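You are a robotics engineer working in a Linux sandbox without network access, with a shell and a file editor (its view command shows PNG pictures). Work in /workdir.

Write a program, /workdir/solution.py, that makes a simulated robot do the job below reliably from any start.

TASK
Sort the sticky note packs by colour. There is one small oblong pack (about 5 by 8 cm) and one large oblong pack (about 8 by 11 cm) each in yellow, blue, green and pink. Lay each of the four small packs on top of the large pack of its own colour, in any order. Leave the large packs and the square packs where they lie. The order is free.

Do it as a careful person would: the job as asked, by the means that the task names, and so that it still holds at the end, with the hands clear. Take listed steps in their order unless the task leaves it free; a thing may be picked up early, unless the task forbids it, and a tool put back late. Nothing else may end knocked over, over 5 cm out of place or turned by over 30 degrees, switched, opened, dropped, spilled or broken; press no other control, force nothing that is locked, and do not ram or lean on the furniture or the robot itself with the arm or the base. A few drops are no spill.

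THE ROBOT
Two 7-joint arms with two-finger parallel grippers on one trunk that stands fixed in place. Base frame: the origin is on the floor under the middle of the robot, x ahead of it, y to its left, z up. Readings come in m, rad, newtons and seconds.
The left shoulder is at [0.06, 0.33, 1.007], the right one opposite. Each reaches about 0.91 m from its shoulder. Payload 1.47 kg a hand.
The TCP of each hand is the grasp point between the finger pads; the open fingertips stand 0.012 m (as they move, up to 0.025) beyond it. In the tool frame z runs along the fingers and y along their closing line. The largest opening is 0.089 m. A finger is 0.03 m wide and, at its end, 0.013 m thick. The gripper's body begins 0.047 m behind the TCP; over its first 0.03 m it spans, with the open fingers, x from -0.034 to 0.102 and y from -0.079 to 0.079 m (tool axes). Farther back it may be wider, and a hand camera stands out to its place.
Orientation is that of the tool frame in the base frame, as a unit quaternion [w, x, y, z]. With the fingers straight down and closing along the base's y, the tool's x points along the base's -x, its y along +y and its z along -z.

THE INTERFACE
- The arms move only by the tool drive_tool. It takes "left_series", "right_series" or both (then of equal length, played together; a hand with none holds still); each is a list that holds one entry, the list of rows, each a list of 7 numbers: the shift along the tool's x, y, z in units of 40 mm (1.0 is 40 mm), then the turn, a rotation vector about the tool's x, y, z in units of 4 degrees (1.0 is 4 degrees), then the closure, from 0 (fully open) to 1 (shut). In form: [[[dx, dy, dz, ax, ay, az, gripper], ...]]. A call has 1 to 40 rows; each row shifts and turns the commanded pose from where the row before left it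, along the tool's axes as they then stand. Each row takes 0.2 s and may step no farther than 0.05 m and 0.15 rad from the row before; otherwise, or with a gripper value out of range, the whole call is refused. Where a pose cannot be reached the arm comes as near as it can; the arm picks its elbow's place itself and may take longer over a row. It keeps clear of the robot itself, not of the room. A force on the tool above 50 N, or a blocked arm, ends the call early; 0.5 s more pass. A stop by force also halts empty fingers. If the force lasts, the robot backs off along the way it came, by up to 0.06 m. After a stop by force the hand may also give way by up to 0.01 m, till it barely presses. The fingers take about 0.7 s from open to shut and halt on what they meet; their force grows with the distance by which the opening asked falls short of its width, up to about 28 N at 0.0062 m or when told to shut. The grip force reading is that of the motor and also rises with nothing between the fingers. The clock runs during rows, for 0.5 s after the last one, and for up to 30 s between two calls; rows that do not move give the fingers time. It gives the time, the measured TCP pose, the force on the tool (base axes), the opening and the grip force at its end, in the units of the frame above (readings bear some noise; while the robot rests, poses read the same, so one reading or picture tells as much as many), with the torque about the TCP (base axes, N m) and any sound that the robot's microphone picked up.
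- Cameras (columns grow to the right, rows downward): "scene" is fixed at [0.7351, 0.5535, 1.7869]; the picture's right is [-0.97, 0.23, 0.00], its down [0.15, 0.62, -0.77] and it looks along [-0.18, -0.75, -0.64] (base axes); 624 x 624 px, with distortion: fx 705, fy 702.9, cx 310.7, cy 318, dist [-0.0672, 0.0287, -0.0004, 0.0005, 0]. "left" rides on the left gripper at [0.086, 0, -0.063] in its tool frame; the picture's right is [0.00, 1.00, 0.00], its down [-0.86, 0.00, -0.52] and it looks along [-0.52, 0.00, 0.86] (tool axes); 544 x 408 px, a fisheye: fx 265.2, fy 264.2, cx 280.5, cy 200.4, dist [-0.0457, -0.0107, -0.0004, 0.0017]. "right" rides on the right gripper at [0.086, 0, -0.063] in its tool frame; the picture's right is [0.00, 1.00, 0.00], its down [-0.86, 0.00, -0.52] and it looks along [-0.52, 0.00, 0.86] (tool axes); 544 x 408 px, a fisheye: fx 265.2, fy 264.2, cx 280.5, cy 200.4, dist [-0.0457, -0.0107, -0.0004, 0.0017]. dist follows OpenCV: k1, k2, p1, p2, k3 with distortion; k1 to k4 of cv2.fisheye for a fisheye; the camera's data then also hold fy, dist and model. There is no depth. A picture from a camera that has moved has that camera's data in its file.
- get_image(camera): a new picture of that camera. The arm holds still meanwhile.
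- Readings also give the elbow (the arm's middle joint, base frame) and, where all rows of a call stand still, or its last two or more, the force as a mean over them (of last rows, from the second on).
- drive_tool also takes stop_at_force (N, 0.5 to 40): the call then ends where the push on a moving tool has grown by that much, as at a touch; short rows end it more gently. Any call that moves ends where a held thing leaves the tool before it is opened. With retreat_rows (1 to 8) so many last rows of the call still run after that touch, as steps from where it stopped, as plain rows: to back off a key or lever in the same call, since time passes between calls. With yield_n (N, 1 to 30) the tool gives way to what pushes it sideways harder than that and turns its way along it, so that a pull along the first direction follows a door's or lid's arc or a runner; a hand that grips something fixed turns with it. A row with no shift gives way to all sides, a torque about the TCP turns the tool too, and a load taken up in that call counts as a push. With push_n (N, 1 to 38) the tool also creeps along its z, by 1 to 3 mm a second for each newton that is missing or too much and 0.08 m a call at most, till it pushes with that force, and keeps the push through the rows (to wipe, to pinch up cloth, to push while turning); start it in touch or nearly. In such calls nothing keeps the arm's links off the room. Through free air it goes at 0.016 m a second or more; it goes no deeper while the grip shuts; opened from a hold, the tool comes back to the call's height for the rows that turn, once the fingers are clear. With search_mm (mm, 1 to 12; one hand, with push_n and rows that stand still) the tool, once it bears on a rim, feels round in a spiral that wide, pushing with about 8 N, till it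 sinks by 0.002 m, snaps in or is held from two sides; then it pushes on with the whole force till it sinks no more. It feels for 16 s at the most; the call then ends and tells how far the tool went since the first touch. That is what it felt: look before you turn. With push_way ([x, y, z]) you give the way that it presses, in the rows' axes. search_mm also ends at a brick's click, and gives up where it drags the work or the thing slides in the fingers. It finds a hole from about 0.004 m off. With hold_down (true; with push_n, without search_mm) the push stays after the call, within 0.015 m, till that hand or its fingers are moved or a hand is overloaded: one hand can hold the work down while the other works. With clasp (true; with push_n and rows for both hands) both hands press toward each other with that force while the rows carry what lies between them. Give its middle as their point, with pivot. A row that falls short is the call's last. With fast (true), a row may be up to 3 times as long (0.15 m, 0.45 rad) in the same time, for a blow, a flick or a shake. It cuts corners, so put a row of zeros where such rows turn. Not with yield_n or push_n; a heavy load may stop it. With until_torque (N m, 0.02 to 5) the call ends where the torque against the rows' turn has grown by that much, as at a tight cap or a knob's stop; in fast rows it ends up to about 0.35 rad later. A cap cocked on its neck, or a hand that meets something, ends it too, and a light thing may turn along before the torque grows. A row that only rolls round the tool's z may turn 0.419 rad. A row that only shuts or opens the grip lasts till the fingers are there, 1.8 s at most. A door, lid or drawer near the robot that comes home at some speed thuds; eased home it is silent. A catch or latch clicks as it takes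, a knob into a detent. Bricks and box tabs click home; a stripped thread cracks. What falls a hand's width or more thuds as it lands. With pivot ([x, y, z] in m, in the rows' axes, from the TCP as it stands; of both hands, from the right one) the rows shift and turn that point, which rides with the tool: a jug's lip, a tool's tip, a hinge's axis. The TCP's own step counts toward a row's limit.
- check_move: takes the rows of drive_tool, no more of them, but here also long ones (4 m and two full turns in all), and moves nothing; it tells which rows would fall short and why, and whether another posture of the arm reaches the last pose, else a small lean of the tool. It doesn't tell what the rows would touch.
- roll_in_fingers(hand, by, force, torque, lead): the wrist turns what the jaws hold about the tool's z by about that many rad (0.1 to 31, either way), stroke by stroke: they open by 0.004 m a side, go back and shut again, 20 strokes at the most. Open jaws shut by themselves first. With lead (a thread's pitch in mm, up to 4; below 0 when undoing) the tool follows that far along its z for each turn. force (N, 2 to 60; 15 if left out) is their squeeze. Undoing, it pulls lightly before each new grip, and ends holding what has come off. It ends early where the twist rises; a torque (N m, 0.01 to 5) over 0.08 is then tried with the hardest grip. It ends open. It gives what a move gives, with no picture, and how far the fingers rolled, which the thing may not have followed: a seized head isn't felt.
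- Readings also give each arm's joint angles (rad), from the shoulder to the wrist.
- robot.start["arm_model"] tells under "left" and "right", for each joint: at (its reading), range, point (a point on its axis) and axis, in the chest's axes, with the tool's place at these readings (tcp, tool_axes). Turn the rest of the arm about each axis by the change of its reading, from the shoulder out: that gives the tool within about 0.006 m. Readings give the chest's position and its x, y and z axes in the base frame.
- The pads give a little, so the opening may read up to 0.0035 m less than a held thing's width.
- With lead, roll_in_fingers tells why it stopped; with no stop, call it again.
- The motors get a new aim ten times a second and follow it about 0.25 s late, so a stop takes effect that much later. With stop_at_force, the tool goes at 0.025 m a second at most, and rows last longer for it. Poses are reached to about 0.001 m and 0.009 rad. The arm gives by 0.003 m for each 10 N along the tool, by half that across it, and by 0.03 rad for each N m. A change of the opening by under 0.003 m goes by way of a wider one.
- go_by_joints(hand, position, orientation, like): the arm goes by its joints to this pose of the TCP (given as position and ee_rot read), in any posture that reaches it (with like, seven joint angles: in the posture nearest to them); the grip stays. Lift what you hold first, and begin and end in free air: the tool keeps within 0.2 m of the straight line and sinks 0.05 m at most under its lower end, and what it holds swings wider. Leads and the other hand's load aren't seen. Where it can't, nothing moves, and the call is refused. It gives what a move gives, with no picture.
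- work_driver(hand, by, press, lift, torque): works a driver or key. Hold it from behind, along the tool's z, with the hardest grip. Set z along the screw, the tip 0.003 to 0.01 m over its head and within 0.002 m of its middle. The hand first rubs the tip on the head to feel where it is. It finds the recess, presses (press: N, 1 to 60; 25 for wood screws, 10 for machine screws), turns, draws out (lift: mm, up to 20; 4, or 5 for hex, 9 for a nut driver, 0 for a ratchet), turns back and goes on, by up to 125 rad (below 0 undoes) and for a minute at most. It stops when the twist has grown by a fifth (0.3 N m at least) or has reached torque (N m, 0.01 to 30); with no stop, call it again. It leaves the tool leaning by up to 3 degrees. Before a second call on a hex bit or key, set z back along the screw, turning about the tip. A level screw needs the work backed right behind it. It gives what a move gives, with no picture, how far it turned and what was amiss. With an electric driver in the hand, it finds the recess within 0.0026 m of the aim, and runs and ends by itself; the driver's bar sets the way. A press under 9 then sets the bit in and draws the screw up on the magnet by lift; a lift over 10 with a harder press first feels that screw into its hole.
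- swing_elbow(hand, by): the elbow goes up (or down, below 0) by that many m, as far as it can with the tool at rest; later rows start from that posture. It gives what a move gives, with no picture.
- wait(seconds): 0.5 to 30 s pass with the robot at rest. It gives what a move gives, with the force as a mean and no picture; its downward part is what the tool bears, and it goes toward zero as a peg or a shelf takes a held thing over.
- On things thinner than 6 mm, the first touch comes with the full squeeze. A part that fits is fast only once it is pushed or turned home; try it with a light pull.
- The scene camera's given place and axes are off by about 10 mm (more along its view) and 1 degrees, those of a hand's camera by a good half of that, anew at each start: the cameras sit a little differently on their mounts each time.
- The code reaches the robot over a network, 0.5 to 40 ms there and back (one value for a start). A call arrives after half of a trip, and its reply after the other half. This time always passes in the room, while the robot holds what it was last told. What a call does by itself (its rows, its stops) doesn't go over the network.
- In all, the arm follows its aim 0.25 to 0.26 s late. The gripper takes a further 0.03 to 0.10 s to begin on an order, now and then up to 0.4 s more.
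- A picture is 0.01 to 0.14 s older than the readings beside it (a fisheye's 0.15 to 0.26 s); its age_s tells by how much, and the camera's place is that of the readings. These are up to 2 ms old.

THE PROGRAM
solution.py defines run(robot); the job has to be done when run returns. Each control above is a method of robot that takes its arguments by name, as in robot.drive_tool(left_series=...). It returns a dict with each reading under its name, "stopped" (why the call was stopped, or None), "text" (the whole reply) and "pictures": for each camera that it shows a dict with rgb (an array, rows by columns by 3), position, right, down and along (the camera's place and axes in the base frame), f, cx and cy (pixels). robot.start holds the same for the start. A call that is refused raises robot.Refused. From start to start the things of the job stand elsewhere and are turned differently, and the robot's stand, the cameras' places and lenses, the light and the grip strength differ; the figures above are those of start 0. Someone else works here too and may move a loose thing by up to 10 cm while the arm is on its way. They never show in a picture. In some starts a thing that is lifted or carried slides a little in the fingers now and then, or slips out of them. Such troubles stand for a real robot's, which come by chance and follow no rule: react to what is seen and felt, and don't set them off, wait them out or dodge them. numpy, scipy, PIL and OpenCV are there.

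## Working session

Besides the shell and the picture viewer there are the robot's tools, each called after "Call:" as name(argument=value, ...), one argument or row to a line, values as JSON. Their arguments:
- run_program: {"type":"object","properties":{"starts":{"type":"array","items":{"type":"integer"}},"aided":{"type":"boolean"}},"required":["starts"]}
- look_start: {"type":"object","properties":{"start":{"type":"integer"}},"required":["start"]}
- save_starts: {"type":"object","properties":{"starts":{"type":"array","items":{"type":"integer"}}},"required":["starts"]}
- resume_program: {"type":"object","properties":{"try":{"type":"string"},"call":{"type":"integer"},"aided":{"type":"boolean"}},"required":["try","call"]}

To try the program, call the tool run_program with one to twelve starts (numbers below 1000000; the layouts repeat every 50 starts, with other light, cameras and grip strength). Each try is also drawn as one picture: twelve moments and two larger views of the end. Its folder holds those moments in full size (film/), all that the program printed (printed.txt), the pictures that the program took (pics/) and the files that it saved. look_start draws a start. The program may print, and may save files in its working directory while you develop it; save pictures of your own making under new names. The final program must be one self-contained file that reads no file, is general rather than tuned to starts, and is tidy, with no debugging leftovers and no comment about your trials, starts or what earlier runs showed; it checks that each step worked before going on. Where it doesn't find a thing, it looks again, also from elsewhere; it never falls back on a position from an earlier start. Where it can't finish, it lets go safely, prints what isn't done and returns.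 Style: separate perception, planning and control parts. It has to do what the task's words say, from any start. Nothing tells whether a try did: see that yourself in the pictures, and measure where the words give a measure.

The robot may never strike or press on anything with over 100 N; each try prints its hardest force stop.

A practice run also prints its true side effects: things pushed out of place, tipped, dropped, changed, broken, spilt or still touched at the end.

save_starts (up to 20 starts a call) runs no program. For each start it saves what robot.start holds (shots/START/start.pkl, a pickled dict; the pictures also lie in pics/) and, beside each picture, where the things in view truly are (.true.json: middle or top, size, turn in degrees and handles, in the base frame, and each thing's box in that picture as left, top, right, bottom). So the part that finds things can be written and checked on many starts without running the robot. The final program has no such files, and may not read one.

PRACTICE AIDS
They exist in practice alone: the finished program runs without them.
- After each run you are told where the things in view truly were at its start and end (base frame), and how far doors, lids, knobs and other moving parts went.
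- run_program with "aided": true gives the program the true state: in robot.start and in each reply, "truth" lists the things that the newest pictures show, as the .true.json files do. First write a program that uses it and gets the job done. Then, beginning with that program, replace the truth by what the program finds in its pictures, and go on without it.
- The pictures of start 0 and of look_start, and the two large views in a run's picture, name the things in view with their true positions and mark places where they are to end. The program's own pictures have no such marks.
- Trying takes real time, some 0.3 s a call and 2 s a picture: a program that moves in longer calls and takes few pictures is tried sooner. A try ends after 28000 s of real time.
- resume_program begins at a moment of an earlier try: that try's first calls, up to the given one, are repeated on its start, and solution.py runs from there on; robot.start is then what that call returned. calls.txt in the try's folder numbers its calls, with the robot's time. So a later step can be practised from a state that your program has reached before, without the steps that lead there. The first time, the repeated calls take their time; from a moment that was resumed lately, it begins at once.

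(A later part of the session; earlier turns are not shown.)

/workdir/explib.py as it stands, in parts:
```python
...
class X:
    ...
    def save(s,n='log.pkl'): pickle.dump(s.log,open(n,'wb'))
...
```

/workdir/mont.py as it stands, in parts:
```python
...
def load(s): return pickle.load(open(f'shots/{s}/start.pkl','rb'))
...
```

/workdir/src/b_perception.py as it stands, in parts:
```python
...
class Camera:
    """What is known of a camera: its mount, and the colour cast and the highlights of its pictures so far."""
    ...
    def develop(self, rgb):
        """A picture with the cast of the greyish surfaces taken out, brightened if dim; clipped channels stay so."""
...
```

```bash
cd /workdir; cat t_sketch.py; cat devlib.py; ls shots | tr '\n' ' '; ls shots/300
```

```text
from devlib import *
import types
S=sorted(map(int,os.listdir('shots')))[int(sys.argv[1])::2];E=[]
for s in S:
    d=load(s);T=labelled(s);R,o=shelf(s);t0=time.time()
    sight=[];ok=False
    for k,cam in enumerate(['scene','left','right']):
        sight+=[f.pack for f in detect_packs(startview(d,cam),.93)]
        packs=Job.main_group(merge_sightings(sight))
        if sum(p.kind=='large' for p in packs)>=3 and len(packs)>=8: ok=True;break
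    if not ok: print(s,'NO SKETCH',len(packs));continue
    sh=Shelf(packs,.06)
    face=wrap(sh.facing-np.arctan2(R[1,0],R[0,0]))/DEG
    pan=[sh.depth((R@[.79,y,0]+o)[:2]) for y in(0,.6)];st=sh.along((R@[.7,-.045,0]+o)[:2])
    bad=[]
    for p in packs:
        m=min(T,key=lambda t:np.hypot(*(p.xy-t['centre'][:2]))+(.03 if t['colour']!=p.colour else 0));e=np.hypot(*(p.xy-m['centre'][:2]))
        if not(e<.07 and (m['kind'],m['colour'])==(p.kind,p.colour)) and (p.kind!='square' or e<.04): bad.append(f"{p.kind[:2]}-{p.colour[0]}{p.xy.round(2)}({m['kind'][:2]}{m['colour'][0]} {e:.2f})")
    miss=[k_[0]+c[0] for k_ in('small','large') for c in COLOURS if not any((p.kind,p.colour)==(k_,c) for p in packs)]
    E.append([face,*pan,st,sh.length,time.time()-t0])
    if bad or miss or k or abs(face)>6 or max(np.abs(pan))>.05 or abs(st)>.05: print(s,'views',k+1,bad,miss,np.round(E[-1],3))
print(np.percentile(E,[0,50,100],axis=0).round(3))
from common import *
import time,sys,os,glob
exec(''.join(open(f).read() for f in sorted(glob.glob('/workdir/src/[a-e]_*.py'))))
def qR(q): return Rotation.from_quat([*q[1:],q[0]]).as_matrix()
BGR={'yellow':(0,255,255),'green':(0,255,0),'blue':(255,80,0),'pink':(255,0,255)}
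def overlay(v,packs,k=1,labels=False):
    im=np.uint8(v.rgb[:,:,::-1]*255)
    if labels: im=np.uint8([BGR[c] for c in COLOURS]+[(40,40,40),(255,255,255),(0,0,120)])[v.labels]//2+im//2
    im=cv2.resize(im,None,fx=k,fy=k,interpolation=cv2.INTER_CUBIC)
    for p in packs:
        c=p.corners();pts=np.concatenate([np.linspace(c[i],c[(i+1)%4],8) for i in range(4)])
        u=(v.project(pts)+.5)*k-.5
        cv2.polylines(im,[np.int32(u*16)],True,(0,0,255),1,cv2.LINE_AA,4)
        cv2.putText(im,p.kind[:2],tuple(np.int32(u.mean(0))-[7,-3]),0,.4,(0,0,0))
    return im
def startview(d,cam): return View(d['pictures'][cam],Camera(),*( ((np.array(d[cam+'_position']),qR(d[cam+'_ee_rot'])),d[cam+'_opening']) if cam!='scene' else ()))
class Log:
    def __init__(s,run):
        s.L=pickle.load(open(f'/workdir/runs/{run}/log.pkl','rb'));s.views={e[1]:e[2] for e in s.L if e[0]=='view'};s.ups={e[1]:e[2] for e in s.L if e[0]=='update'}
    def view(s,n):
        d=s.views[n];m=s.ups[n]['mount'] if n in s.ups else d['mount'];return View(s.edit(d['picture']),s.camera(n,m),d['tool'],d['opening'])
    def camera(s,n,m):
        if not hasattr(s,'hist'):
            s.hist={};cams={};last=None
            for e in s.L:
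                if e[0]=='call' and e[1]=='get_image': last=e[2]['camera']
                if e[0]=='view':
                    name=last or ['scene','left','right'][e[1]];c=cams.setdefault(name,Camera())
                    s.hist[e[1]]=(list(c.casts),list(c.highlights));c.develop(s.edit(e[2]['picture'])['rgb'])
        c=Camera();c.mount=Mount(**m);c.casts,c.highlights=map(list,s.hist[n]);return c
    def edit(s,pic): return pic
    def world(s,n):
        b=s.ups[n]['before'];w=World();w.height=b['height'];w.packs=[Pack(**{k:(v.copy() if k=='pose' else v) for k,v in p.items() if k in Pack.__dataclass_fields__}) for p in b['packs']]
        w.shelf=Shelf.__new__(Shelf);w.shelf.__dict__.update(b['shelf']);return w
    def held(s,n): return [Pack(**{k:v for k,v in p.items() if k in Pack.__dataclass_fields__}) for p in s.ups[n]['held']]
    def after(s,n): return [Pack(**{k:v for k,v in p.items() if k in Pack.__dataclass_fields__}) for p in s.ups[n]['after']]
    def truth(s,n): return [t for t in (s.views[n]['truth'] or []) if 'sticky' in t['name']]
def front(v,packs): return [p for p in packs if (p.pose[:3]-v.place)@v.axes[:,2]>0.02]
def tile(ims,cols):
    while len(ims)%cols: ims.append(np.zeros_like(ims[0]))
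    return np.vstack([np.hstack(ims[i:i+cols]) for i in range(0,len(ims),cols)])
0 1 10 100 101 102 103 104 105 106 107 108 109 11 110 111 112 113 114 115 116 117 118 119 12 120 121 122 123 124 125 126 127 128 129 13 14 15 150 151 152 153 154 155 156 157 158 159 16 160 161 162 163 164 165 166 167 168 169 17 170 171 172 173 174 175 176 177 178 179 18 19 2 20 21 22 23 24 25 254 26 27 28 29 3 300 301 302 303 304 305 306 307 308 309 310 311 312 313 315 316 317 318 319 320 321 322 323 324 325 326 327 328 329 350 351 352 353 354 355 356 357 358 359 360 361 362 363 364 365 366 367 368 369 370 371 372 373 374 375 376 377 378 379 4 400 401 402 403 404 405 406 407 408 409 410 411 412 413 414 415 416 417 418 419 420 421 422 423 424 425 426 427 428 429 450 451 452 453 454 455 456 457 458 459 460 461 462 463 464 465 466 467 468 469 470 471 472 473 474 475 476 477 478 479 5 50 51 58 59 6 61 62 63 64 65 66 67 68 69 7 70 71 72 73 74 78 79 8 9 pics
start.pkl
```

```bash
cd /workdir; cat src/d_planning.py | head -330
```

```text
# ======================================================================================
# Planning
# ======================================================================================
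# A tool pose is the pinch point (the fingertips' lower corner when they hold a small pack), then
# heading, roll and pitch. The tool always leans back, camera uppermost: that lengthens the reach,
# keeps the hand off the back panel and lets the camera look straight down.

FINGERS_DOWN = np.diag([1.0, -1.0, -1.0])
PINCH = np.array([-FINGER_HALF_WIDTH, 0.0, fingertip_reach(GRIP_WIDTH)])
CAMERA = np.array([0.086, 0.0, -0.063])
CAMERA_TILT = 31 * DEG
HAND_OUTLINE = np.concatenate([
    box_points([-0.012, 0.012], [-0.088, -0.07, 0.07, 0.088], [-0.075, -0.045]),    # knuckles
    box_points([-0.018, 0.018], [-0.062, 0.062], [-0.04, -0.015]),                  # finger links
    box_points([-0.036, 0.036], [-0.055, 0.055], [-0.15, -0.095, -0.04]),           # body
    box_points([-0.061], [-0.02, 0.02], [-0.117, -0.073]),                          # box on its back
    box_points([0.114], [-0.016, 0.016], [-0.08]),                                  # camera
    box_points([0.102], [-0.016, 0.016], [-0.05]),
    box_points([-0.04, 0.04], [-0.05, 0.05], [-0.29, -0.22]),                       # wrist
])
ARM_RADIUS = 0.06
MARGIN = 0.005
CARRY_HEIGHT = 0.032        # of a carried pack's underside
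TRAVEL_HEIGHT = 0.05        # of empty fingers
LANE = 0.175                # depth at which packs are carried along the shelf
STAND_OFF = 0.11            # a carried pack stops this far before its place, so that both are in view


def tool_frame(poses):
    """TCP positions and tool axes of tool poses."""
    axes = turned(poses[..., 3], poses[..., 4], poses[..., 5]) @ FINGERS_DOWN
    return poses[..., :3] - axes @ PINCH, axes


def tool_pose(position, axes):
    return np.r_[position + axes @ PINCH, Rotation.from_matrix(axes @ FINGERS_DOWN).as_euler("ZXY")]


def tool_points(poses, points):
    position, axes = tool_frame(poses)
    return position[..., None, :] + points @ np.swapaxes(axes, -1, -2)


def finger_points(narrow, wide):
    """The lower edges of both fingers, over all that they sweep between two openings."""
    tip = fingertip_reach(narrow)
    span = np.linspace(narrow / 2 + 0.001, wide / 2 + FINGER_THICKNESS, 4)
    span = np.r_[span, -span]
    return np.concatenate([box_points(np.linspace(-1, 1, 7) * FINGER_HALF_WIDTH, span, [tip]),
                           box_points([-FINGER_HALF_WIDTH], span, tip - np.linspace(0.005, 0.025, 5))])


def moved(pose, shift=(0, 0), up=0.0, turn=0.0):
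    return pose + np.r_[shift, up, turn, 0, 0]


def all_round(lengths, first_way=0.0):
    """Level shifts of the given lengths in all directions."""
    return [length * direction(first_way + way) for length in lengths for way in np.arange(0, 360, 20) * DEG]


def interpolate(path, step, turn):
    """Poses along a path of waypoints, the first one left out."""
    poses = []
    for start, end in zip(path, path[1:]):
        swing = np.linalg.norm(end[3:] - start[3:])
        length = np.linalg.norm(end[:3] - start[:3]) + np.linalg.norm(PINCH) * swing
        count = int(np.ceil(max(length / step, swing / turn, 1)))
        poses.append(np.linspace(start, end, count + 1)[1:])
    return np.concatenate(poses)


@dataclass
class Grip:
    """How a small pack sits in the hand: the tool's lean to it, and the pinch point in its frame."""
    lean: float
    pinch: np.ndarray

    def tool_at(self, poses):
        axes = turned(poses[..., 3], poses[..., 4], poses[..., 5])
        return np.concatenate([poses[..., :3] + axes @ self.pinch, poses[..., 3:] - [0, 0, self.lean]], axis=-1)

    def pack_at(self, poses):
        angles = poses[..., 3:] + [0, 0, self.lean]
        axes = turned(angles[..., 0], angles[..., 1], angles[..., 2])
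        return np.concatenate([poses[..., :3] - axes @ self.pinch, angles], axis=-1)


@dataclass
class Grasp:
    hand: str
    grip: Grip
    pose: np.ndarray
    opening: float
    cost: float


@dataclass
class Transfer:
    """Pick a small pack up and lay it down: on its large pack, or at a spot from where that is possible."""
    grasp: Grasp
    spot: np.ndarray = None

    @property
    def hand(self):
        return self.grasp.hand

    @property
    def pose(self):
        return self.grasp.pose

    @property
    def opening(self):
        return self.grasp.opening


@dataclass
class Slide:
    """Press on a small pack with both fingertips and draw it to where it can be gripped."""
    hand: str
    pose: np.ndarray
    end: np.ndarray
    opening: float = 0.016


@dataclass
class Posture:
    angles: np.ndarray
    elbow: np.ndarray
    wrist: np.ndarray
    slack: np.ndarray       # how far the arm is from being fully stretched or from a joint's limit


def unit(vectors):
    return vectors / np.linalg.norm(vectors, axis=-1, keepdims=True)


def dot(a, b):
    return np.sum(a * b, axis=-1)


class Reach:
    """One arm's natural postures: the elbow uppermost and the hand bent down from the forearm."""
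    MIN_WRIST_BEND = -4 * DEG       # bent up any more, the wrist would have to flip over
    MAX_FOREARM_ROLL = 100 * DEG
    MAX_HAND_ROLL = 160 * DEG
    MAX_ELBOW_BEND = 175 * DEG

    def __init__(self, model, chest_position):
        points, axes = np.array(model["point"]), np.array(model["axis"])
        upper_arm, forearm, hand = points[3] - points[0], points[4] - points[3], model["tcp"] - points[4]
        self.shoulder = np.array(chest_position) + points[0]
        self.upper_arm, self.forearm = np.linalg.norm(upper_arm), np.linalg.norm(forearm)
        self.upper_arm_skew = np.arccos(abs(unit(upper_arm) @ unit(axes[2])))
        self.forearm_skew = np.arccos(abs(unit(forearm) @ unit(axes[4])))
        self.tool_length = hand @ model["tool_axes"][2]
        self.wrist_offset = np.linalg.norm(np.cross(hand, model["tool_axes"][2]))
        self.sense = np.sign(axes[0, 2])        # the two arms are mirror images

    def azimuth(self, points):
        return bearing(points[..., :2] - self.shoulder[:2])

    def outward(self, poses):
        """The same poses, with headings counted from straight away from the shoulder."""
        poses = np.array(poses, float)
        azimuth = self.azimuth(poses)
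        poses[..., 3] = azimuth + wrap(poses[..., 3] - azimuth)
        return poses

    def covers_any(self, poses):
        return self.posture(self.outward(poses)).slack.max() > 0

    def _triangle(self, wrist):
        """Azimuth of the arm, and how far the upper arm and the forearm lean from the vertical."""
        a, b, span = self.upper_arm, self.forearm, np.linalg.norm(wrist, axis=-1)
        lean = np.arccos(wrist[..., 2] / span)
        at_shoulder, at_wrist = np.arccos(np.clip([(span ** 2 + a * a - b * b) / (2 * a * span),
                                                   (span ** 2 + b * b - a * a) / (2 * b * span)], -1, 1))
        return bearing(wrist), lean - at_shoulder, lean + at_wrist + self.forearm_skew

    def posture(self, poses):
        position, axes = tool_frame(poses)
        along = axes[..., 2]
        flange = position - self.tool_length * along - self.shoulder
        offset = unit(flange - along * dot(flange, along)[..., None])       # from the wrist to the tool's axis
        for _ in range(5):
            wrist, pivot = flange - self.wrist_offset * offset, np.cross(offset, along)
            azimuth, upper, lower = self._triangle(wrist)
            forearm = turned(azimuth, 0, lower)[..., 2]
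            swing = dot(forearm, pivot) / (np.maximum(dot(forearm, offset), -0.1) + 0.3)
            offset = unit(offset + pivot * swing[..., None])
        hinge, shoulder_pitch = turned(azimuth)[..., 1], upper - self.upper_arm_skew
        forearm_roll = np.arctan2(dot(np.cross(hinge, pivot), forearm), dot(hinge, pivot))
        wrist_bend = np.arctan2(dot(forearm, offset), dot(forearm, along))
        twist = poses[..., 3] - self.azimuth(poses)
        hand_roll = wrap(np.arctan2(-dot(axes[..., 0], pivot), dot(axes[..., 0], offset)) + twist) - twist
        angles = np.stack([self.sense * azimuth, shoulder_pitch, 0 * azimuth, lower - shoulder_pitch,
                           self.sense * forearm_roll, wrist_bend, self.sense * hand_roll], axis=-1)
        play = np.minimum.reduce([wrist_bend - self.MIN_WRIST_BEND, self.MAX_FOREARM_ROLL - np.abs(forearm_roll),
                                  self.MAX_HAND_ROLL - np.abs(hand_roll), self.MAX_ELBOW_BEND - angles[..., 3]])
        slack = np.minimum(self.upper_arm + self.forearm - 0.004 - np.linalg.norm(wrist, axis=-1), 0.07 * play)
        elbow = self.upper_arm * turned(azimuth, 0, upper)[..., 2]
        return Posture(angles, self.shoulder + elbow, self.shoulder + wrist, slack)


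class Joints:
    """How the arm's joints move when the robot is left to pick the posture."""

    def __init__(self, model, chest_position):
        self.at, self.points, self.axes = (np.array(model[key]) for key in ("at", "point", "axis"))
        self.low, self.high = np.transpose(model["range"]) + [[6 * DEG], [-6 * DEG]]
        self.tcp, self.tool_axes = np.array(model["tcp"]), np.array(model["tool_axes"]).T
        self.chest = np.array(chest_position)

    def forward(self, angles):
        """The TCP, the tool's axes and the Jacobian."""
        turn, shift, points, axes = np.eye(3), self.chest, [], []
        steps = Rotation.from_rotvec(self.axes * (angles - self.at)[:, None]).as_matrix()
        for point, axis, step in zip(self.points, self.axes, steps):
            points.append(turn @ point + shift)
            axes.append(turn @ axis)
            turn = turn @ step
            shift = points[-1] - turn @ point
        tcp = turn @ self.tcp + shift
        return tcp, turn @ self.tool_axes, np.c_[np.cross(axes, tcp - points), axes].T

    def nearest(self, angles, position, axes):
        """The posture for a tool frame that moves the joints least, as the robot itself picks it."""
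        for _ in range(6):
            tcp, tool_axes, jacobian = self.forward(angles)
            error = np.r_[position - tcp, Rotation.from_matrix(axes @ tool_axes.T).as_rotvec()]
            angles = angles + jacobian.T @ np.linalg.solve(jacobian @ jacobian.T + 1e-3 * np.eye(6), error)
        return angles

    def rows_until_drift(self, angles, poses, postures, limit):
        """How many of the poses can be followed before a joint has drifted too far from the wished-for postures."""
        for count, (position, axes, wished) in enumerate(zip(*tool_frame(poses), postures)):
            angles = self.nearest(angles, position, axes)
            if np.abs(angles - wished).max() > limit:
                return count
        return len(poses)

    def toward(self, angles, wished, stray=0.004):
        """A posture nearer to the wished-for one, with the tool where it is and straying little on the way."""
        position, axes, _ = self.forward(angles)
        best, low, high = angles, np.minimum(self.low, angles), np.maximum(self.high, angles)
        for share in 1 / np.arange(10, 0, -1):
            trial = self.nearest(best + share * (wished - best), position, axes)
            off = max(np.linalg.norm(self.forward(q)[0] - position) for q in (trial, (angles + trial) / 2))
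            if off > stray or (trial < low).any() or (trial > high).any():
                break
            best = trial
        return best


class Planner:
    LEANS = np.array([40, 35, 45, 30, 50, 22, 55, 12]) * DEG
    OFFSETS = (0.0, -0.008, 0.008, -0.016, -0.022)
    TWISTS = np.array([0, 11, -11, 22, -22]) * DEG      # the closing fingers turn a pack into line
    OPENINGS = np.array([0.078, 0.072, 0.067])
    EASY = 1.5                                          # cost of a grasp that leaves room for small errors
    ALIKE = np.array([0.006, 0.006, 0.006, 8 * DEG, 8 * DEG, 12 * DEG])     # poses closer than this count as one
    # Between which shares of its way a carried pack may be turned.
    TURNING_STRETCHES = ((0, 0.6), (0, 1), (0.3, 1), (0, 0.25), (0, 0.001), (0.7, 1), (0.999, 1))

    def __init__(self, world, reaches):
        self.world, self.reaches = world, reaches
        self.placing_costs = {}
        self.failures = []          # steps that went wrong

    # ---- single poses ----

    def margins(self, hand, poses):
        """The arm's slack, and how far hand and forearm stay from the fixtures; fingertips may touch the counter."""
        shelf, counter, posture = self.world.shelf, self.world.height, self.reaches[hand].posture(poses)
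        fingers = box_points([-FINGER_HALF_WIDTH, FINGER_HALF_WIDTH], [-0.052, 0.052], [PINCH[2]])
        points = tool_points(poses, np.concatenate([fingers, HAND_OUTLINE]))
        forearm = np.linspace(posture.wrist, posture.elbow, 4, axis=-2)
        clearance = np.minimum.reduce([shelf.clearance(points, counter).min(axis=-1),
                                       points[..., len(fingers):, 2].min(axis=-1) - counter - THICKNESS,
                                       shelf.clearance(forearm, counter).min(axis=-1) - ARM_RADIUS,
                                       posture.wrist[..., 2] - counter - 2 * THICKNESS - ARM_RADIUS])
        return posture.slack, clearance - MARGIN

    def strain(self, hand, poses):
        """A cost that grows near the limits of reach and near the fixtures, and is infinite beyond them."""
        poses = self.reaches[hand].outward(poses)
        slack, clearance = self.margins(hand, poses)
        twist = poses[..., 3] - self.reaches[hand].azimuth(poses)
        cost = np.clip(1 - slack / 0.03, 0, None) + np.clip(1 - clearance / 0.015, 0, None) + 0.15 * twist ** 2
        return np.where((slack > 0) & (clearance > 0) & (np.abs(twist) < 140 * DEG), cost, np.inf)

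    def untried(self, hand, poses, costs):
        """The costs of poses, infinite for those much like one with which the hand has failed."""
        failed = np.reshape([step.pose for step in self.failures if step.hand == hand], (-1, 1, 6))
        alike = (np.abs(self.reaches[hand].outward(poses) - failed) < self.ALIKE).all(axis=-1)
        return np.where(alike.any(axis=0), np.inf, costs)

    def rise_needed(self, points, obstacles, margin):
        """How far points must rise to be clear of the counter and of packs."""
        rise = (self.world.height - points[..., 2]).max(axis=-1)
        for pack in obstacles:
            local = pack.local(points)
            inside = (np.abs(local[..., :2]) < pack.half + margin).all(axis=-1)
            rise = np.maximum(rise, np.where(inside, -local[..., 2], -np.inf).max(axis=-1))
        return rise

    def neighbours(self, small):
        return [p for p in self.world.packs if not p.twin_of(small) and np.linalg.norm(p.xy - small.xy) < 0.16]

    def supports(self, small):
        return [p for p in self.neighbours(small) if len(small.overlap(p, WRAPPER))]

    def grasps(self, small, hands=HANDS, twists=(0.0,)):
        """All ways to grip a small pack across its width, the best first."""
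        obstacles, found = self.neighbours(small), []
        under = self.supports(small)
        leans, offsets = (a.ravel() for a in np.meshgrid(self.LEANS, self.OFFSETS))
        pinches = np.c_[offsets, 0 * offsets, 0 * offsets + 0.001 - THICKNESS]
        liking = 1.5 * np.abs(leans - 40 * DEG) + 40 * np.abs(offsets)
        for end, twist in itertools.product((0, np.pi), twists):
            gripped = small.axes @ turned(end + twist)
            angles = Rotation.from_matrix(gripped).as_euler("ZXY")
            poses = np.c_[small.pose[:3] + pinches @ (small.axes @ turned(end)).T, angles - np.outer(leans, [0, 0, 1])]
            strains = {hand: self.untried(hand, poses, self.strain(hand, [poses, moved(poses, up=0.03)]).max(axis=0))
                       for hand in hands if self.reaches[hand].covers_any(poses)}
            if all(np.isinf(strain).all() for strain in strains.values()):
                continue
```

```bash
cd /workdir; cat src/d_planning.py | tail -n +331
```

```text
            in_line = {pinch[0]: small.at([*(pose[:3] - gripped @ pinch), *angles])
                       for pose, pinch in zip(poses[::len(self.LEANS)], pinches[::len(self.LEANS)])}
            may_turn = {offset: twist == 0 or self.is_free(pack, -0.003, under) for offset, pack in in_line.items()}
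            openings = self.OPENINGS + 0.022 * abs(twist)
            rises = np.array([self.rise_needed(tool_points(poses, finger_points(GRIP_WIDTH, opening)), obstacles, 0.004)
                              for opening in openings]).clip(0, None)
            crowding = rises * 300 + 0.3 * np.arange(len(openings))[:, None]
            for hand, strain in strains.items():
                for i, k in enumerate(crowding.argmin(axis=0)):
                    if np.isfinite(strain[i]) and rises[k, i] < 0.0045 and may_turn[offsets[i]]:
                        pose = self.reaches[hand].outward(moved(poses[i], up=rises[k, i]))
                        cost = strain[i] + liking[i] + crowding[k, i] + 1.8 * abs(twist)
                        grip = Grip(leans[i], pinches[i] + rises[k, i] * UP)
                        found.append(Grasp(hand, grip, pose, openings[k], cost))
        return sorted(found, key=lambda grasp: grasp.cost)

    def placement(self, hand, grip, large, leeway=0.0):
        """Cost and pose of the neatest way to lay the held pack in the middle of a large one."""
        shelf = self.world.shelf
        turns, backs, tips = (a.ravel() for a in np.meshgrid(
            np.arange(0, 360, 10) * DEG, [0, 0.004, 0.008] if leeway else [0, 0.004], np.unique([0, -leeway, leeway])))
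        headings = large.heading + turns
        poses = np.c_[large.xy - backs[:, None] * direction(headings).T,
                      np.full(len(turns), large.pose[2] + THICKNESS), headings, 0 * turns, tips]
        grid = Pack(large.colour, "small", np.zeros(6)).grid(inset=0.001)
        tops = poses[:, None, :3] + grid @ np.swapaxes(turned(headings), -1, -2)
        overhang = (np.abs(large.local(tops)[..., :2]) - large.half).clip(0, None).max(axis=(1, 2))
        tools = grip.tool_at(poses)
        cost = np.maximum(self.strain(hand, tools), self.strain(hand, moved(tools, up=0.02)))
        cost += overhang * 200 + backs * 100 + np.abs(tips) * 12
        cost[shelf.depth(tops).min(axis=1) < WRAPPER + 0.002] = np.inf
        best = cost.argmin()
        return cost[best], self.reaches[hand].outward(poses[best])

    def direct(self, small, large, hands=HANDS, twists=(0.0,)):
        """Grasps with which one hand can take the small pack to the large one, each with its cost and end pose."""
        options = []
        for grasp in self.grasps(small, hands, twists):
            if options and grasp.cost > min(cost for cost, _, _ in options) + 0.5:
                break
            key = (grasp.hand, grasp.grip.lean, grasp.grip.pinch[0], large.pose.tobytes())
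            if key not in self.placing_costs:
                self.placing_costs[key] = self.placement(grasp.hand, grasp.grip, large)
            cost, goal = self.placing_costs[key]
            if np.isfinite(cost):
                options.append((grasp.cost + cost, grasp, goal))
        return sorted(options, key=lambda option: option[0])

    def is_free(self, small, margin, ignoring=()):
        """Whether a small pack can lie here, on the counter itself."""
        shelf, corners = self.world.shelf, small.corners()
        return (min(shelf.depth(corners).min(), shelf.along(corners).min()) > margin and
                not any(len(small.overlap(p, margin / 2)) for p in self.neighbours(small) if p not in ignoring))

    # ---- what to do next with a pack ----

    def steps(self, small, large, hand_in_use):
        """Possible next steps for a small pack, the most direct first."""
        options = self.direct(small, large, twists=self.TWISTS)
        for _, grasp, goal in sorted(options, key=lambda o: o[0] + 0.7 * (o[1].hand != hand_in_use)):
            if self.can_carry(grasp, goal):
                yield Transfer(grasp)
        yield from self.relays(small, large)
        yield from self.slides(small, large)

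    def placing_hands(self, large):
        grips = [Grip(lean, np.array([offset, 0, -THICKNESS]))
                 for lean in self.LEANS for offset in (0, min(self.OFFSETS))]
        return [hand for hand in HANDS if any(np.isfinite(self.placement(hand, grip, large)[0]) for grip in grips)]

    def relays(self, small, large):
        """Transfers to a free spot from where the pack can be taken on with another grip or the other hand."""
        grasps = self.grasps(small, twists=self.TWISTS)
        givers = sorted((g for hand in HANDS for g in [g for g in grasps if g.hand == hand][:5]), key=lambda g: g.cost)
        for there in self.relay_places(small, large, {g.hand for g in givers}) if givers else ():
            for grasp, turn in itertools.product(givers, (0, np.pi)):
                goal = self.reaches[grasp.hand].outward(moved(there.pose, turn=turn))
                if self.strain(grasp.hand, grasp.grip.tool_at(goal)) < 2 and self.can_carry(grasp, goal):
                    yield Transfer(grasp, goal)
                    break

    def relay_places(self, small, large, giving_hands):
        """The small pack at free spots from where it can reach its large pack; the easy ones on its way come first."""
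        shelf, takers, awkward = self.world.shelf, self.placing_hands(large), []

        def distance(spot, hands):
            return min((np.linalg.norm(spot - self.reaches[hand].shoulder[:2]) for hand in hands), default=np.inf)

        spots = [shelf.point(along, depth) for along in np.arange(0.06, shelf.length - 0.1, 0.03)
                 for depth in np.arange(0.11, shelf.table_depth, 0.03)]
        spots = [s for s in spots if shelf.carries(s) and max(distance(s, takers), distance(s, giving_hands)) < 0.86]
        spots.sort(key=lambda s: np.linalg.norm(s - small.xy) + np.linalg.norm(s - large.xy) + 2 * distance(s, takers))
        for spot, heading in itertools.product(spots, np.arange(0, 180, 20) * DEG):
            there = small.at([*spot, self.world.height + THICKNESS, heading, 0, 0])
            cost = self.taking_cost(there, large, takers) if self.is_free(there, 0.025) else np.inf
            if cost < self.EASY:
                yield there
            elif np.isfinite(cost):
                awkward.append((cost, there))
        yield from (there for _, there in sorted(awkward, key=lambda option: option[0]))

    def taking_cost(self, small, large, hands, twists=(0.0,)):
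        """What the grasp costs with which one of the hands takes a small pack straight to the large one."""
        options = self.direct(small, large, hands, twists)
        return options[0][1].cost if options and self.can_carry(*options[0][1:]) else np.inf

    def slides(self, small, large):
        """Slides after which the pack can be gripped with room to spare, the shortest first.

        A pack that lies on another is slid only a little, as it may drag that one along.
        """
        shelf, under, takers = self.world.shelf, self.supports(small), self.placing_hands(large)
        if any(p.dragged > 0.03 for p in under):
            return
        lengths, turns = ([0.02], [0]) if under else ([0.03, 0.05, 0.075, 0.1, 0.13], np.array([0, -30, 30]) * DEG)
        moves = []
        for shift, turn in sorted(itertools.product(all_round(lengths, shelf.facing), turns),
                                  key=lambda move: np.linalg.norm(move[0]) + 0.07 * abs(move[1])):
            *way, there = map(small.at, np.linspace(small.pose, moved(small.pose, shift, turn=turn), 6)[1:])
            if (shelf.carries(there.xy) and self.is_free(there, 0.01, under)
                    and all(self.is_free(pack, -0.003, under) for pack in way)):
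                moves.append((shift, turn, there))
        tests = [lambda pack: self.taking_cost(pack, large, takers) < self.EASY,
                 lambda pack: self.taking_cost(pack, large, takers, self.TWISTS) < np.inf]
        if not self.grasps(small, twists=self.TWISTS):
            tests.append(lambda pack: self.grasps(pack, twists=self.TWISTS))
        for test, (shift, turn, there) in itertools.product(tests, moves):
            slide = self.slide(small, shift, turn) if test(there) else None
            if slide is not None:
                yield slide

    def slide(self, small, shift, turn):
        """The easiest way to make a slide; a pack that is barely in reach is touched at its near side."""
        options = []
        headings, leans = (a.ravel() for a in np.meshgrid(np.arange(-90, 91, 10) * DEG, self.LEANS))
        for (hand, reach), nearer in itertools.product(self.reaches.items(), (0.0,) if turn else (0.0, 0.018)):
            azimuth = reach.azimuth(small.xy)
            touch = small.on_top(-nearer * direction(azimuth - small.heading))
            starts = np.c_[np.tile(touch, (len(leans), 1)), azimuth + headings, 0 * leans, -leans]
            ends = moved(starts, shift, turn=turn)
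            costs = self.strain(hand, np.array([moved(starts, up=0.03), starts, (starts + ends) / 2, ends])).max(axis=0)
            costs = self.untried(hand, starts, costs + np.abs(leans - 40 * DEG) + 50 * nearer)
            best = costs.argmin()
            options.append((costs[best], Slide(hand, starts[best], ends[best])))
        cost, slide = min(options, key=lambda option: option[0])
        return slide if np.isfinite(cost) else None

    # ---- paths ----

    def is_clear(self, hand, path, spare=0.0):
        """Whether a path is in reach, if need be with slack to spare, and clear; it may leave a start that is not."""
        slack, clearance = self.margins(hand, np.concatenate([path[:1], interpolate(path, 0.015, 0.1)]))
        return (slack.min() > min(spare, slack[0], max(slack[-1], 0)) - 0.002
                and clearance.min() > min(0, clearance[0]) - 0.002)

    def clear_paths(self, hand, paths):
        """Those of the paths that are clear; first the ones that keep the arm well within its limits."""
        tight = []
        for path in paths:
            if self.is_clear(hand, path, spare=0.018):
                yield path
            elif self.is_clear(hand, path):
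                tight.append(path)
        yield from tight

    def lifted(self, grasp):
        """Tool poses that lift a gripped pack and bring it level."""
        pack = grasp.grip.pack_at(grasp.pose)
        back = -0.01 * self.world.shelf.inward * (self.world.shelf.depth(pack) < 0.08)
        height = max(self.world.height + CARRY_HEIGHT + THICKNESS, pack[2] + 0.015)
        return [moved(grasp.pose, back / 3, up=0.01), grasp.grip.tool_at(np.r_[pack[:2] + back, height, pack[3], 0, 0])]

    def stand_off(self, goal):
        """Where the carried pack stops, before its place, for a last look."""
        shelf = self.world.shelf
        spot = goal[:2] - STAND_OFF * direction(goal[3])
        along, depth = shelf.along(spot), shelf.depth(spot)
        if not shelf.carries(spot) or along < 0.06:
            spot = shelf.point(max(along, 0.06), min(depth, shelf.SAFE_DEPTH - 0.02))
        return np.r_[spot, self.world.height + CARRY_HEIGHT + THICKNESS, goal[3], 0, 0]

    def can_carry(self, grasp, goal):
        paths = self.carry_paths(grasp.hand, grasp.grip, self.lifted(grasp)[-1], self.stand_off(goal))
        path = next((path for path in paths if self.is_clear(grasp.hand, path)), None)
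        return path is not None and self.is_clear(grasp.hand, self.lowering(grasp.grip, path[-1], goal))

    def lowering(self, grip, start, goal):
        """Tool path from the stand-off to just above the pack's place."""
        over = moved(goal, up=0.008)
        before = moved(goal, 0.15 * (grip.pack_at(start) - goal)[:2], up=0.02)
        return [start, grip.tool_at(before), grip.tool_at(over)]

    def carry_paths(self, hand, grip, start, goal):
        """Low tool paths that keep the held pack over the shelf or the table, the shortest first."""
        shelf, first = self.world.shelf, grip.pack_at(start)
        onward = np.sign(shelf.along(goal) - shelf.along(first))
        corner = [shelf.point(shelf.table_start + 0.005, shelf.SAFE_DEPTH - 0.005),
                  shelf.point(shelf.table_start - 0.08, LANE)]
        routes = [[], corner[:1], corner, corner[::-1]]
        routes += [[shelf.point(shelf.along(first) + onward * ahead, depth)]
                   for ahead in (0.06, 0.0) for depth in (LANE - 0.04, LANE, LANE + 0.04)]
        routes = [np.array([first[:2], *route, goal[:2]]) for route in routes]

        def risk(route):
            spots = interpolate([np.r_[spot, 0, 0, 0, 0] for spot in route], 0.01, 1)
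            spots = spots[np.linalg.norm(spots[:, :2] - first[:2], axis=1) > (0 if shelf.carries(first) else 0.07)]
            near_edge = (shelf.depth(spots) > LANE + 0.02) & (shelf.along(spots) < shelf.table_start - 0.03)
            return len(spots) + near_edge.sum() + 1000 * (~shelf.carries(spots)).sum()

        for route in sorted((r for r in routes if risk(r) < 1000), key=risk):
            travelled = np.r_[0, np.cumsum(np.linalg.norm(np.diff(route, axis=0), axis=1) + 1e-9)]
            length = travelled[-1]
            for begin, end in self.TURNING_STRETCHES:
                marks = np.unique(np.r_[travelled, begin * length, end * length, np.arange(0, length - 0.03, 0.06)])
                share = np.clip((marks / length - begin) / (end - begin), 0, 1)
                poses = first + share[:, None] * (goal - first)
                poses[:, :2] = np.transpose([np.interp(marks, travelled, route[:, k]) for k in range(2)])
                poses[:, [2, 4, 5]] = goal[[2, 4, 5]]
                yield [start, *grip.tool_at(self.tipped(hand, grip, poses[1:]))]

    def set_down_paths(self, grip, start, colour):
        """Straight tool paths to just above the free spots round a held pack, the nearest first."""
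        held, level = grip.pack_at(start), self.world.height + CARRY_HEIGHT + THICKNESS
        for shift in [np.zeros(2), *all_round(np.arange(0.02, 0.4, 0.02))]:
            there = Pack(colour, "small", np.r_[held[:2] + shift, level, held[3], 0, 0])
            if self.world.shelf.carries(np.array([there.xy, there.xy - shift / 2])).all() and self.is_free(there, 0.02):
                over = grip.tool_at(there.pose)
                yield [start, over, moved(over, up=0.008 - CARRY_HEIGHT)]

    def tipped(self, hand, grip, poses):
        """Poses of a carried pack, tipped forward where the wrist would be nearly straight and there is room for it."""
        tools = grip.tool_at(poses)
        bend, room = self.reaches[hand].posture(tools).angles[:, 5], self.margins(hand, tools)[1]
        pitch = np.clip(np.minimum(22 * DEG - bend, room / 0.17), 0, 22 * DEG)
        return poses + np.outer(pitch, [0, 0, SIZES["small"][0] / 2, 0, 0, 1])

    def drawn_back(self, hand, pose):
        """A pose above and behind this one, with room to turn the hand."""
        shelf, shoulder = self.world.shelf, self.reaches[hand].shoulder[:2]
        spot = pose[:2] - shelf.inward * max(0, 0.17 + shelf.doubt - shelf.depth(pose))
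        radius = np.linalg.norm(spot - shoulder)
        spot = shoulder + (spot - shoulder) * np.clip(radius, 0.42, 0.6) / radius
        return np.r_[spot, max(pose[2], self.world.height + 0.18 + shelf.doubt), pose[3], 0, max(pose[5], -35 * DEG)]

    def travel_paths(self, hand, start, goal):
        """Paths of an empty hand, the shortest first."""
        reach, level = self.reaches[hand], self.world.height + TRAVEL_HEIGHT
        rise, fall = (moved(pose, up=max(0, level - pose[2])) for pose in (start, goal))
        rise[:2] += 0.4 * (rise[2] - start[2]) * self.homeward(hand, start)
        fall[:2] += 0.4 * (fall[2] - goal[2]) * self.homeward(hand, goal)
        leave, arrive = self.drawn_back(hand, rise), self.drawn_back(hand, fall)
        middle = (leave + arrive) / 2
        middle[:2] = reach.shoulder[:2] + 0.45 * direction(reach.azimuth(middle))
        middle[2] += 0.05
        for via in ([], [arrive], [leave], [leave, arrive], [leave, middle, arrive]):
            path = [start, rise, *via, fall]
            between = [b for a, b in zip(path, path[1:]) if min(np.abs(b - a).max(), np.abs(b - goal).max()) > 1e-6]
            yield [start, *between, goal]

    def homeward(self, hand, pose):
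        return -direction(self.reaches[hand].azimuth(pose))

    def hover(self, hand, pose):
        """A pose over a pack from where the camera sees it and its surroundings."""
        level = pose * [1, 1, 1, 1, 0, 1]
        options = np.array([moved(level, home * self.homeward(hand, pose) - back * direction(pose[3]), up=0.055)
                            for home in (0, 0.02, 0.04, 0.06) for back in (0.035, 0.05, 0.02, 0)])
        return options[np.isfinite(self.strain(hand, options)).argmax()]

    def viewpoints(self, hand, target, height, turn=0.0, lean=35 * DEG, aside=0.0):
        """Poses from which the hand's camera sees a spot, as near as may be to the wished-for one, with their costs."""
        reach, shelf = self.reaches[hand], self.world.shelf
        azimuth = reach.azimuth(target)
        turns, leans, backs, outs = (a.ravel() for a in np.meshgrid(
            np.arange(-60, 61, 15) * DEG, np.array([-10, 0, 10, 20]) * DEG,
            np.arange(0, 0.31, 0.03), np.arange(0, 0.21, 0.04)))
        headings, leans = azimuth + turn + turns, lean + leans
        ahead = height * np.tan(lean - CAMERA_TILT + 6 * DEG) * direction(headings).T
        cameras = np.c_[target[:2] + aside * shelf.along_axis - ahead - np.outer(backs, direction(azimuth))
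                        - np.outer(outs, shelf.inward), np.full(len(backs), self.world.height + height)]
        axes = turned(headings, 0, -leans) @ FINGERS_DOWN
        poses = np.c_[cameras + axes @ (PINCH - CAMERA), headings, 0 * leans, -leans]
        sight = np.einsum("ni,nij->nj", np.r_[target[:2], self.world.height] - cameras, axes)
        upward = np.arctan2(sight[:, 0], sight[:, 2]) + CAMERA_TILT
        sideways = np.arcsin(sight[:, 1] / np.linalg.norm(sight, axis=1))
        costs = 0.3 * self.strain(hand, poses) + np.abs(turns) + np.abs(leans - lean) + 2 * (backs + outs) / height
        costs[(upward < -8 * DEG) | (upward > 30 * DEG) | (np.abs(sideways) > 38 * DEG)] = np.inf
        costs[poses[:, 2] < self.world.height + TRAVEL_HEIGHT] = np.inf
        return [(costs[i], poses[i]) for i in np.argsort(costs)[:40:8] if np.isfinite(costs[i])]

    def rest(self, hand):
        """Where an idle hand waits, out of the other's way and above everything."""
        shoulder = self.reaches[hand].shoulder
        way = np.sign(shoulder[1]) * 25 * DEG
        return np.r_[shoulder[:2] + 0.36 * direction(way), self.world.height + 0.29, way, 0, -15 * DEG]
```

```bash
cd /workdir; cat > t_stats.py <<'EOF'
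from devlib import *
S=sorted(int(x) for x in os.listdir('shots') if x.isdigit())
rows=[]
for s in S:
    d=load(s);r=[s]
    for cam in ('left','right','scene'):
        im=d['pictures'][cam]['rgb'];c=Camera();c.develop(im)
        g=im.astype(np.float32).mean(2)
        hp=g-cv2.medianBlur(g,3)
        noise=np.mean(np.abs(hp)[np.abs(hp)<12])
        lap=np.abs(cv2.Laplacian(cv2.GaussianBlur(g,(0,0),.7),cv2.CV_32F));lap2=np.abs(cv2.Laplacian(cv2.GaussianBlur(g,(0,0),2),cv2.CV_32F))
        sharp=np.percentile(lap,99.5)/np.percentile(lap2,99.5)
        r+=[c.highlights[0],np.median(g)/255,(im.max(2)>=250).mean(),c.casts[0][0],c.casts[0][1],c.casts[0][2],noise,sharp]
    rows.append(r)
R=np.array(rows);np.save('stats.npy',R)
names='high med clip r g b noise sharp'.split()
for k,cam in enumerate(('left','right','scene')):
    for j,n in enumerate(names):
        col=R[:,1+8*k+j];o=np.argsort(col)
        print(cam,n,'lo',' '.join(f'{int(R[i,0])}:{col[i]:.2f}' for i in o[:4]),'| med %.2f |'%np.median(col),'hi',' '.join(f'{int(R[i,0])}:{col[i]:.2f}' for i in o[::-1][:4]))
EOF
export OMP_NUM_THREADS=1 OPENBLAS_NUM_THREADS=1; python3 t_stats.py
```

```text
left high lo 305:0.40 460:0.43 50:0.46 350:0.47 | med 0.75 | hi 58:1.00 470:1.00 65:0.97 178:0.97
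left med lo 305:0.12 459:0.14 254:0.14 118:0.16 | med 0.23 | hi 58:0.46 125:0.40 475:0.39 117:0.37
left clip lo 2:0.00 10:0.00 50:0.00 27:0.00 | med 0.00 | hi 58:0.16 470:0.07 178:0.04 65:0.04
left r lo 311:0.86 106:0.86 128:0.88 370:0.88 | med 0.97 | hi 317:1.13 476:1.12 421:1.11 425:1.08
left g lo 421:0.97 61:0.98 22:0.98 317:0.98 | med 1.00 | hi 309:1.03 150:1.03 106:1.03 460:1.03
left b lo 476:0.87 317:0.90 375:0.91 425:0.91 | med 1.03 | hi 405:1.12 128:1.12 311:1.11 416:1.11
left noise lo 305:0.46 170:0.46 360:0.47 177:0.48 | med 0.64 | hi 468:0.92 428:0.91 418:0.90 178:0.90
left sharp lo 64:2.71 125:2.73 164:2.87 170:2.94 | med 4.36 | hi 476:6.20 418:6.06 178:5.99 110:5.96
right high lo 329:0.49 79:0.51 50:0.52 152:0.55 | med 0.74 | hi 355:1.00 117:1.00 475:0.99 171:0.98
right med lo 79:0.15 50:0.16 104:0.16 471:0.16 | med 0.22 | hi 475:0.39 117:0.35 355:0.34 125:0.30
right clip lo 4:0.00 14:0.00 23:0.00 51:0.00 | med 0.00 | hi 355:0.10 117:0.08 475:0.04 421:0.04
right r lo 405:0.90 125:0.91 102:0.91 65:0.91 | med 0.99 | hi 62:1.15 2:1.07 254:1.06 459:1.06
right g lo 62:0.97 61:0.98 177:0.98 324:0.98 | med 1.00 | hi 166:1.04 160:1.03 101:1.02 375:1.02
right b lo 62:0.88 2:0.92 456:0.93 123:0.94 | med 1.01 | hi 405:1.10 426:1.10 125:1.09 102:1.08
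right noise lo 479:0.46 425:0.46 179:0.47 160:0.48 | med 0.69 | hi 377:1.03 461:0.99 411:0.99 168:0.99
right sharp lo 179:2.53 124:2.61 3:2.63 118:2.70 | med 4.10 | hi 326:5.94 304:5.90 402:5.80 152:5.77
scene high lo 29:0.62 50:0.62 71:0.64 17:0.65 | med 0.86 | hi 125:1.00 374:1.00 178:1.00 72:1.00
scene med lo 429:0.21 29:0.22 152:0.23 79:0.23 | med 0.33 | hi 125:0.53 12:0.49 51:0.46 317:0.46
scene clip lo 5:0.00 10:0.00 50:0.00 29:0.00 | med 0.00 | hi 125:0.22 178:0.08 72:0.07 374:0.07
scene r lo 414:0.86 306:0.87 102:0.89 305:0.89 | med 0.97 | hi 178:1.16 110:1.12 70:1.10 107:1.07
scene g lo 11:0.98 361:0.98 16:0.98 177:0.98 | med 1.00 | hi 460:1.04 401:1.04 129:1.04 418:1.04
scene b lo 178:0.85 110:0.88 70:0.90 107:0.94 | med 1.03 | hi 414:1.13 306:1.12 127:1.10 102:1.10
scene noise lo 105:0.56 369:0.56 400:0.57 364:0.57 | med 0.69 | hi 461:0.98 9:0.86 13:0.85 108:0.85
scene sharp lo 400:3.78 468:3.97 14:3.97 105:3.98 | med 4.90 | hi 160:5.97 117:5.96 9:5.94 316:5.94
```

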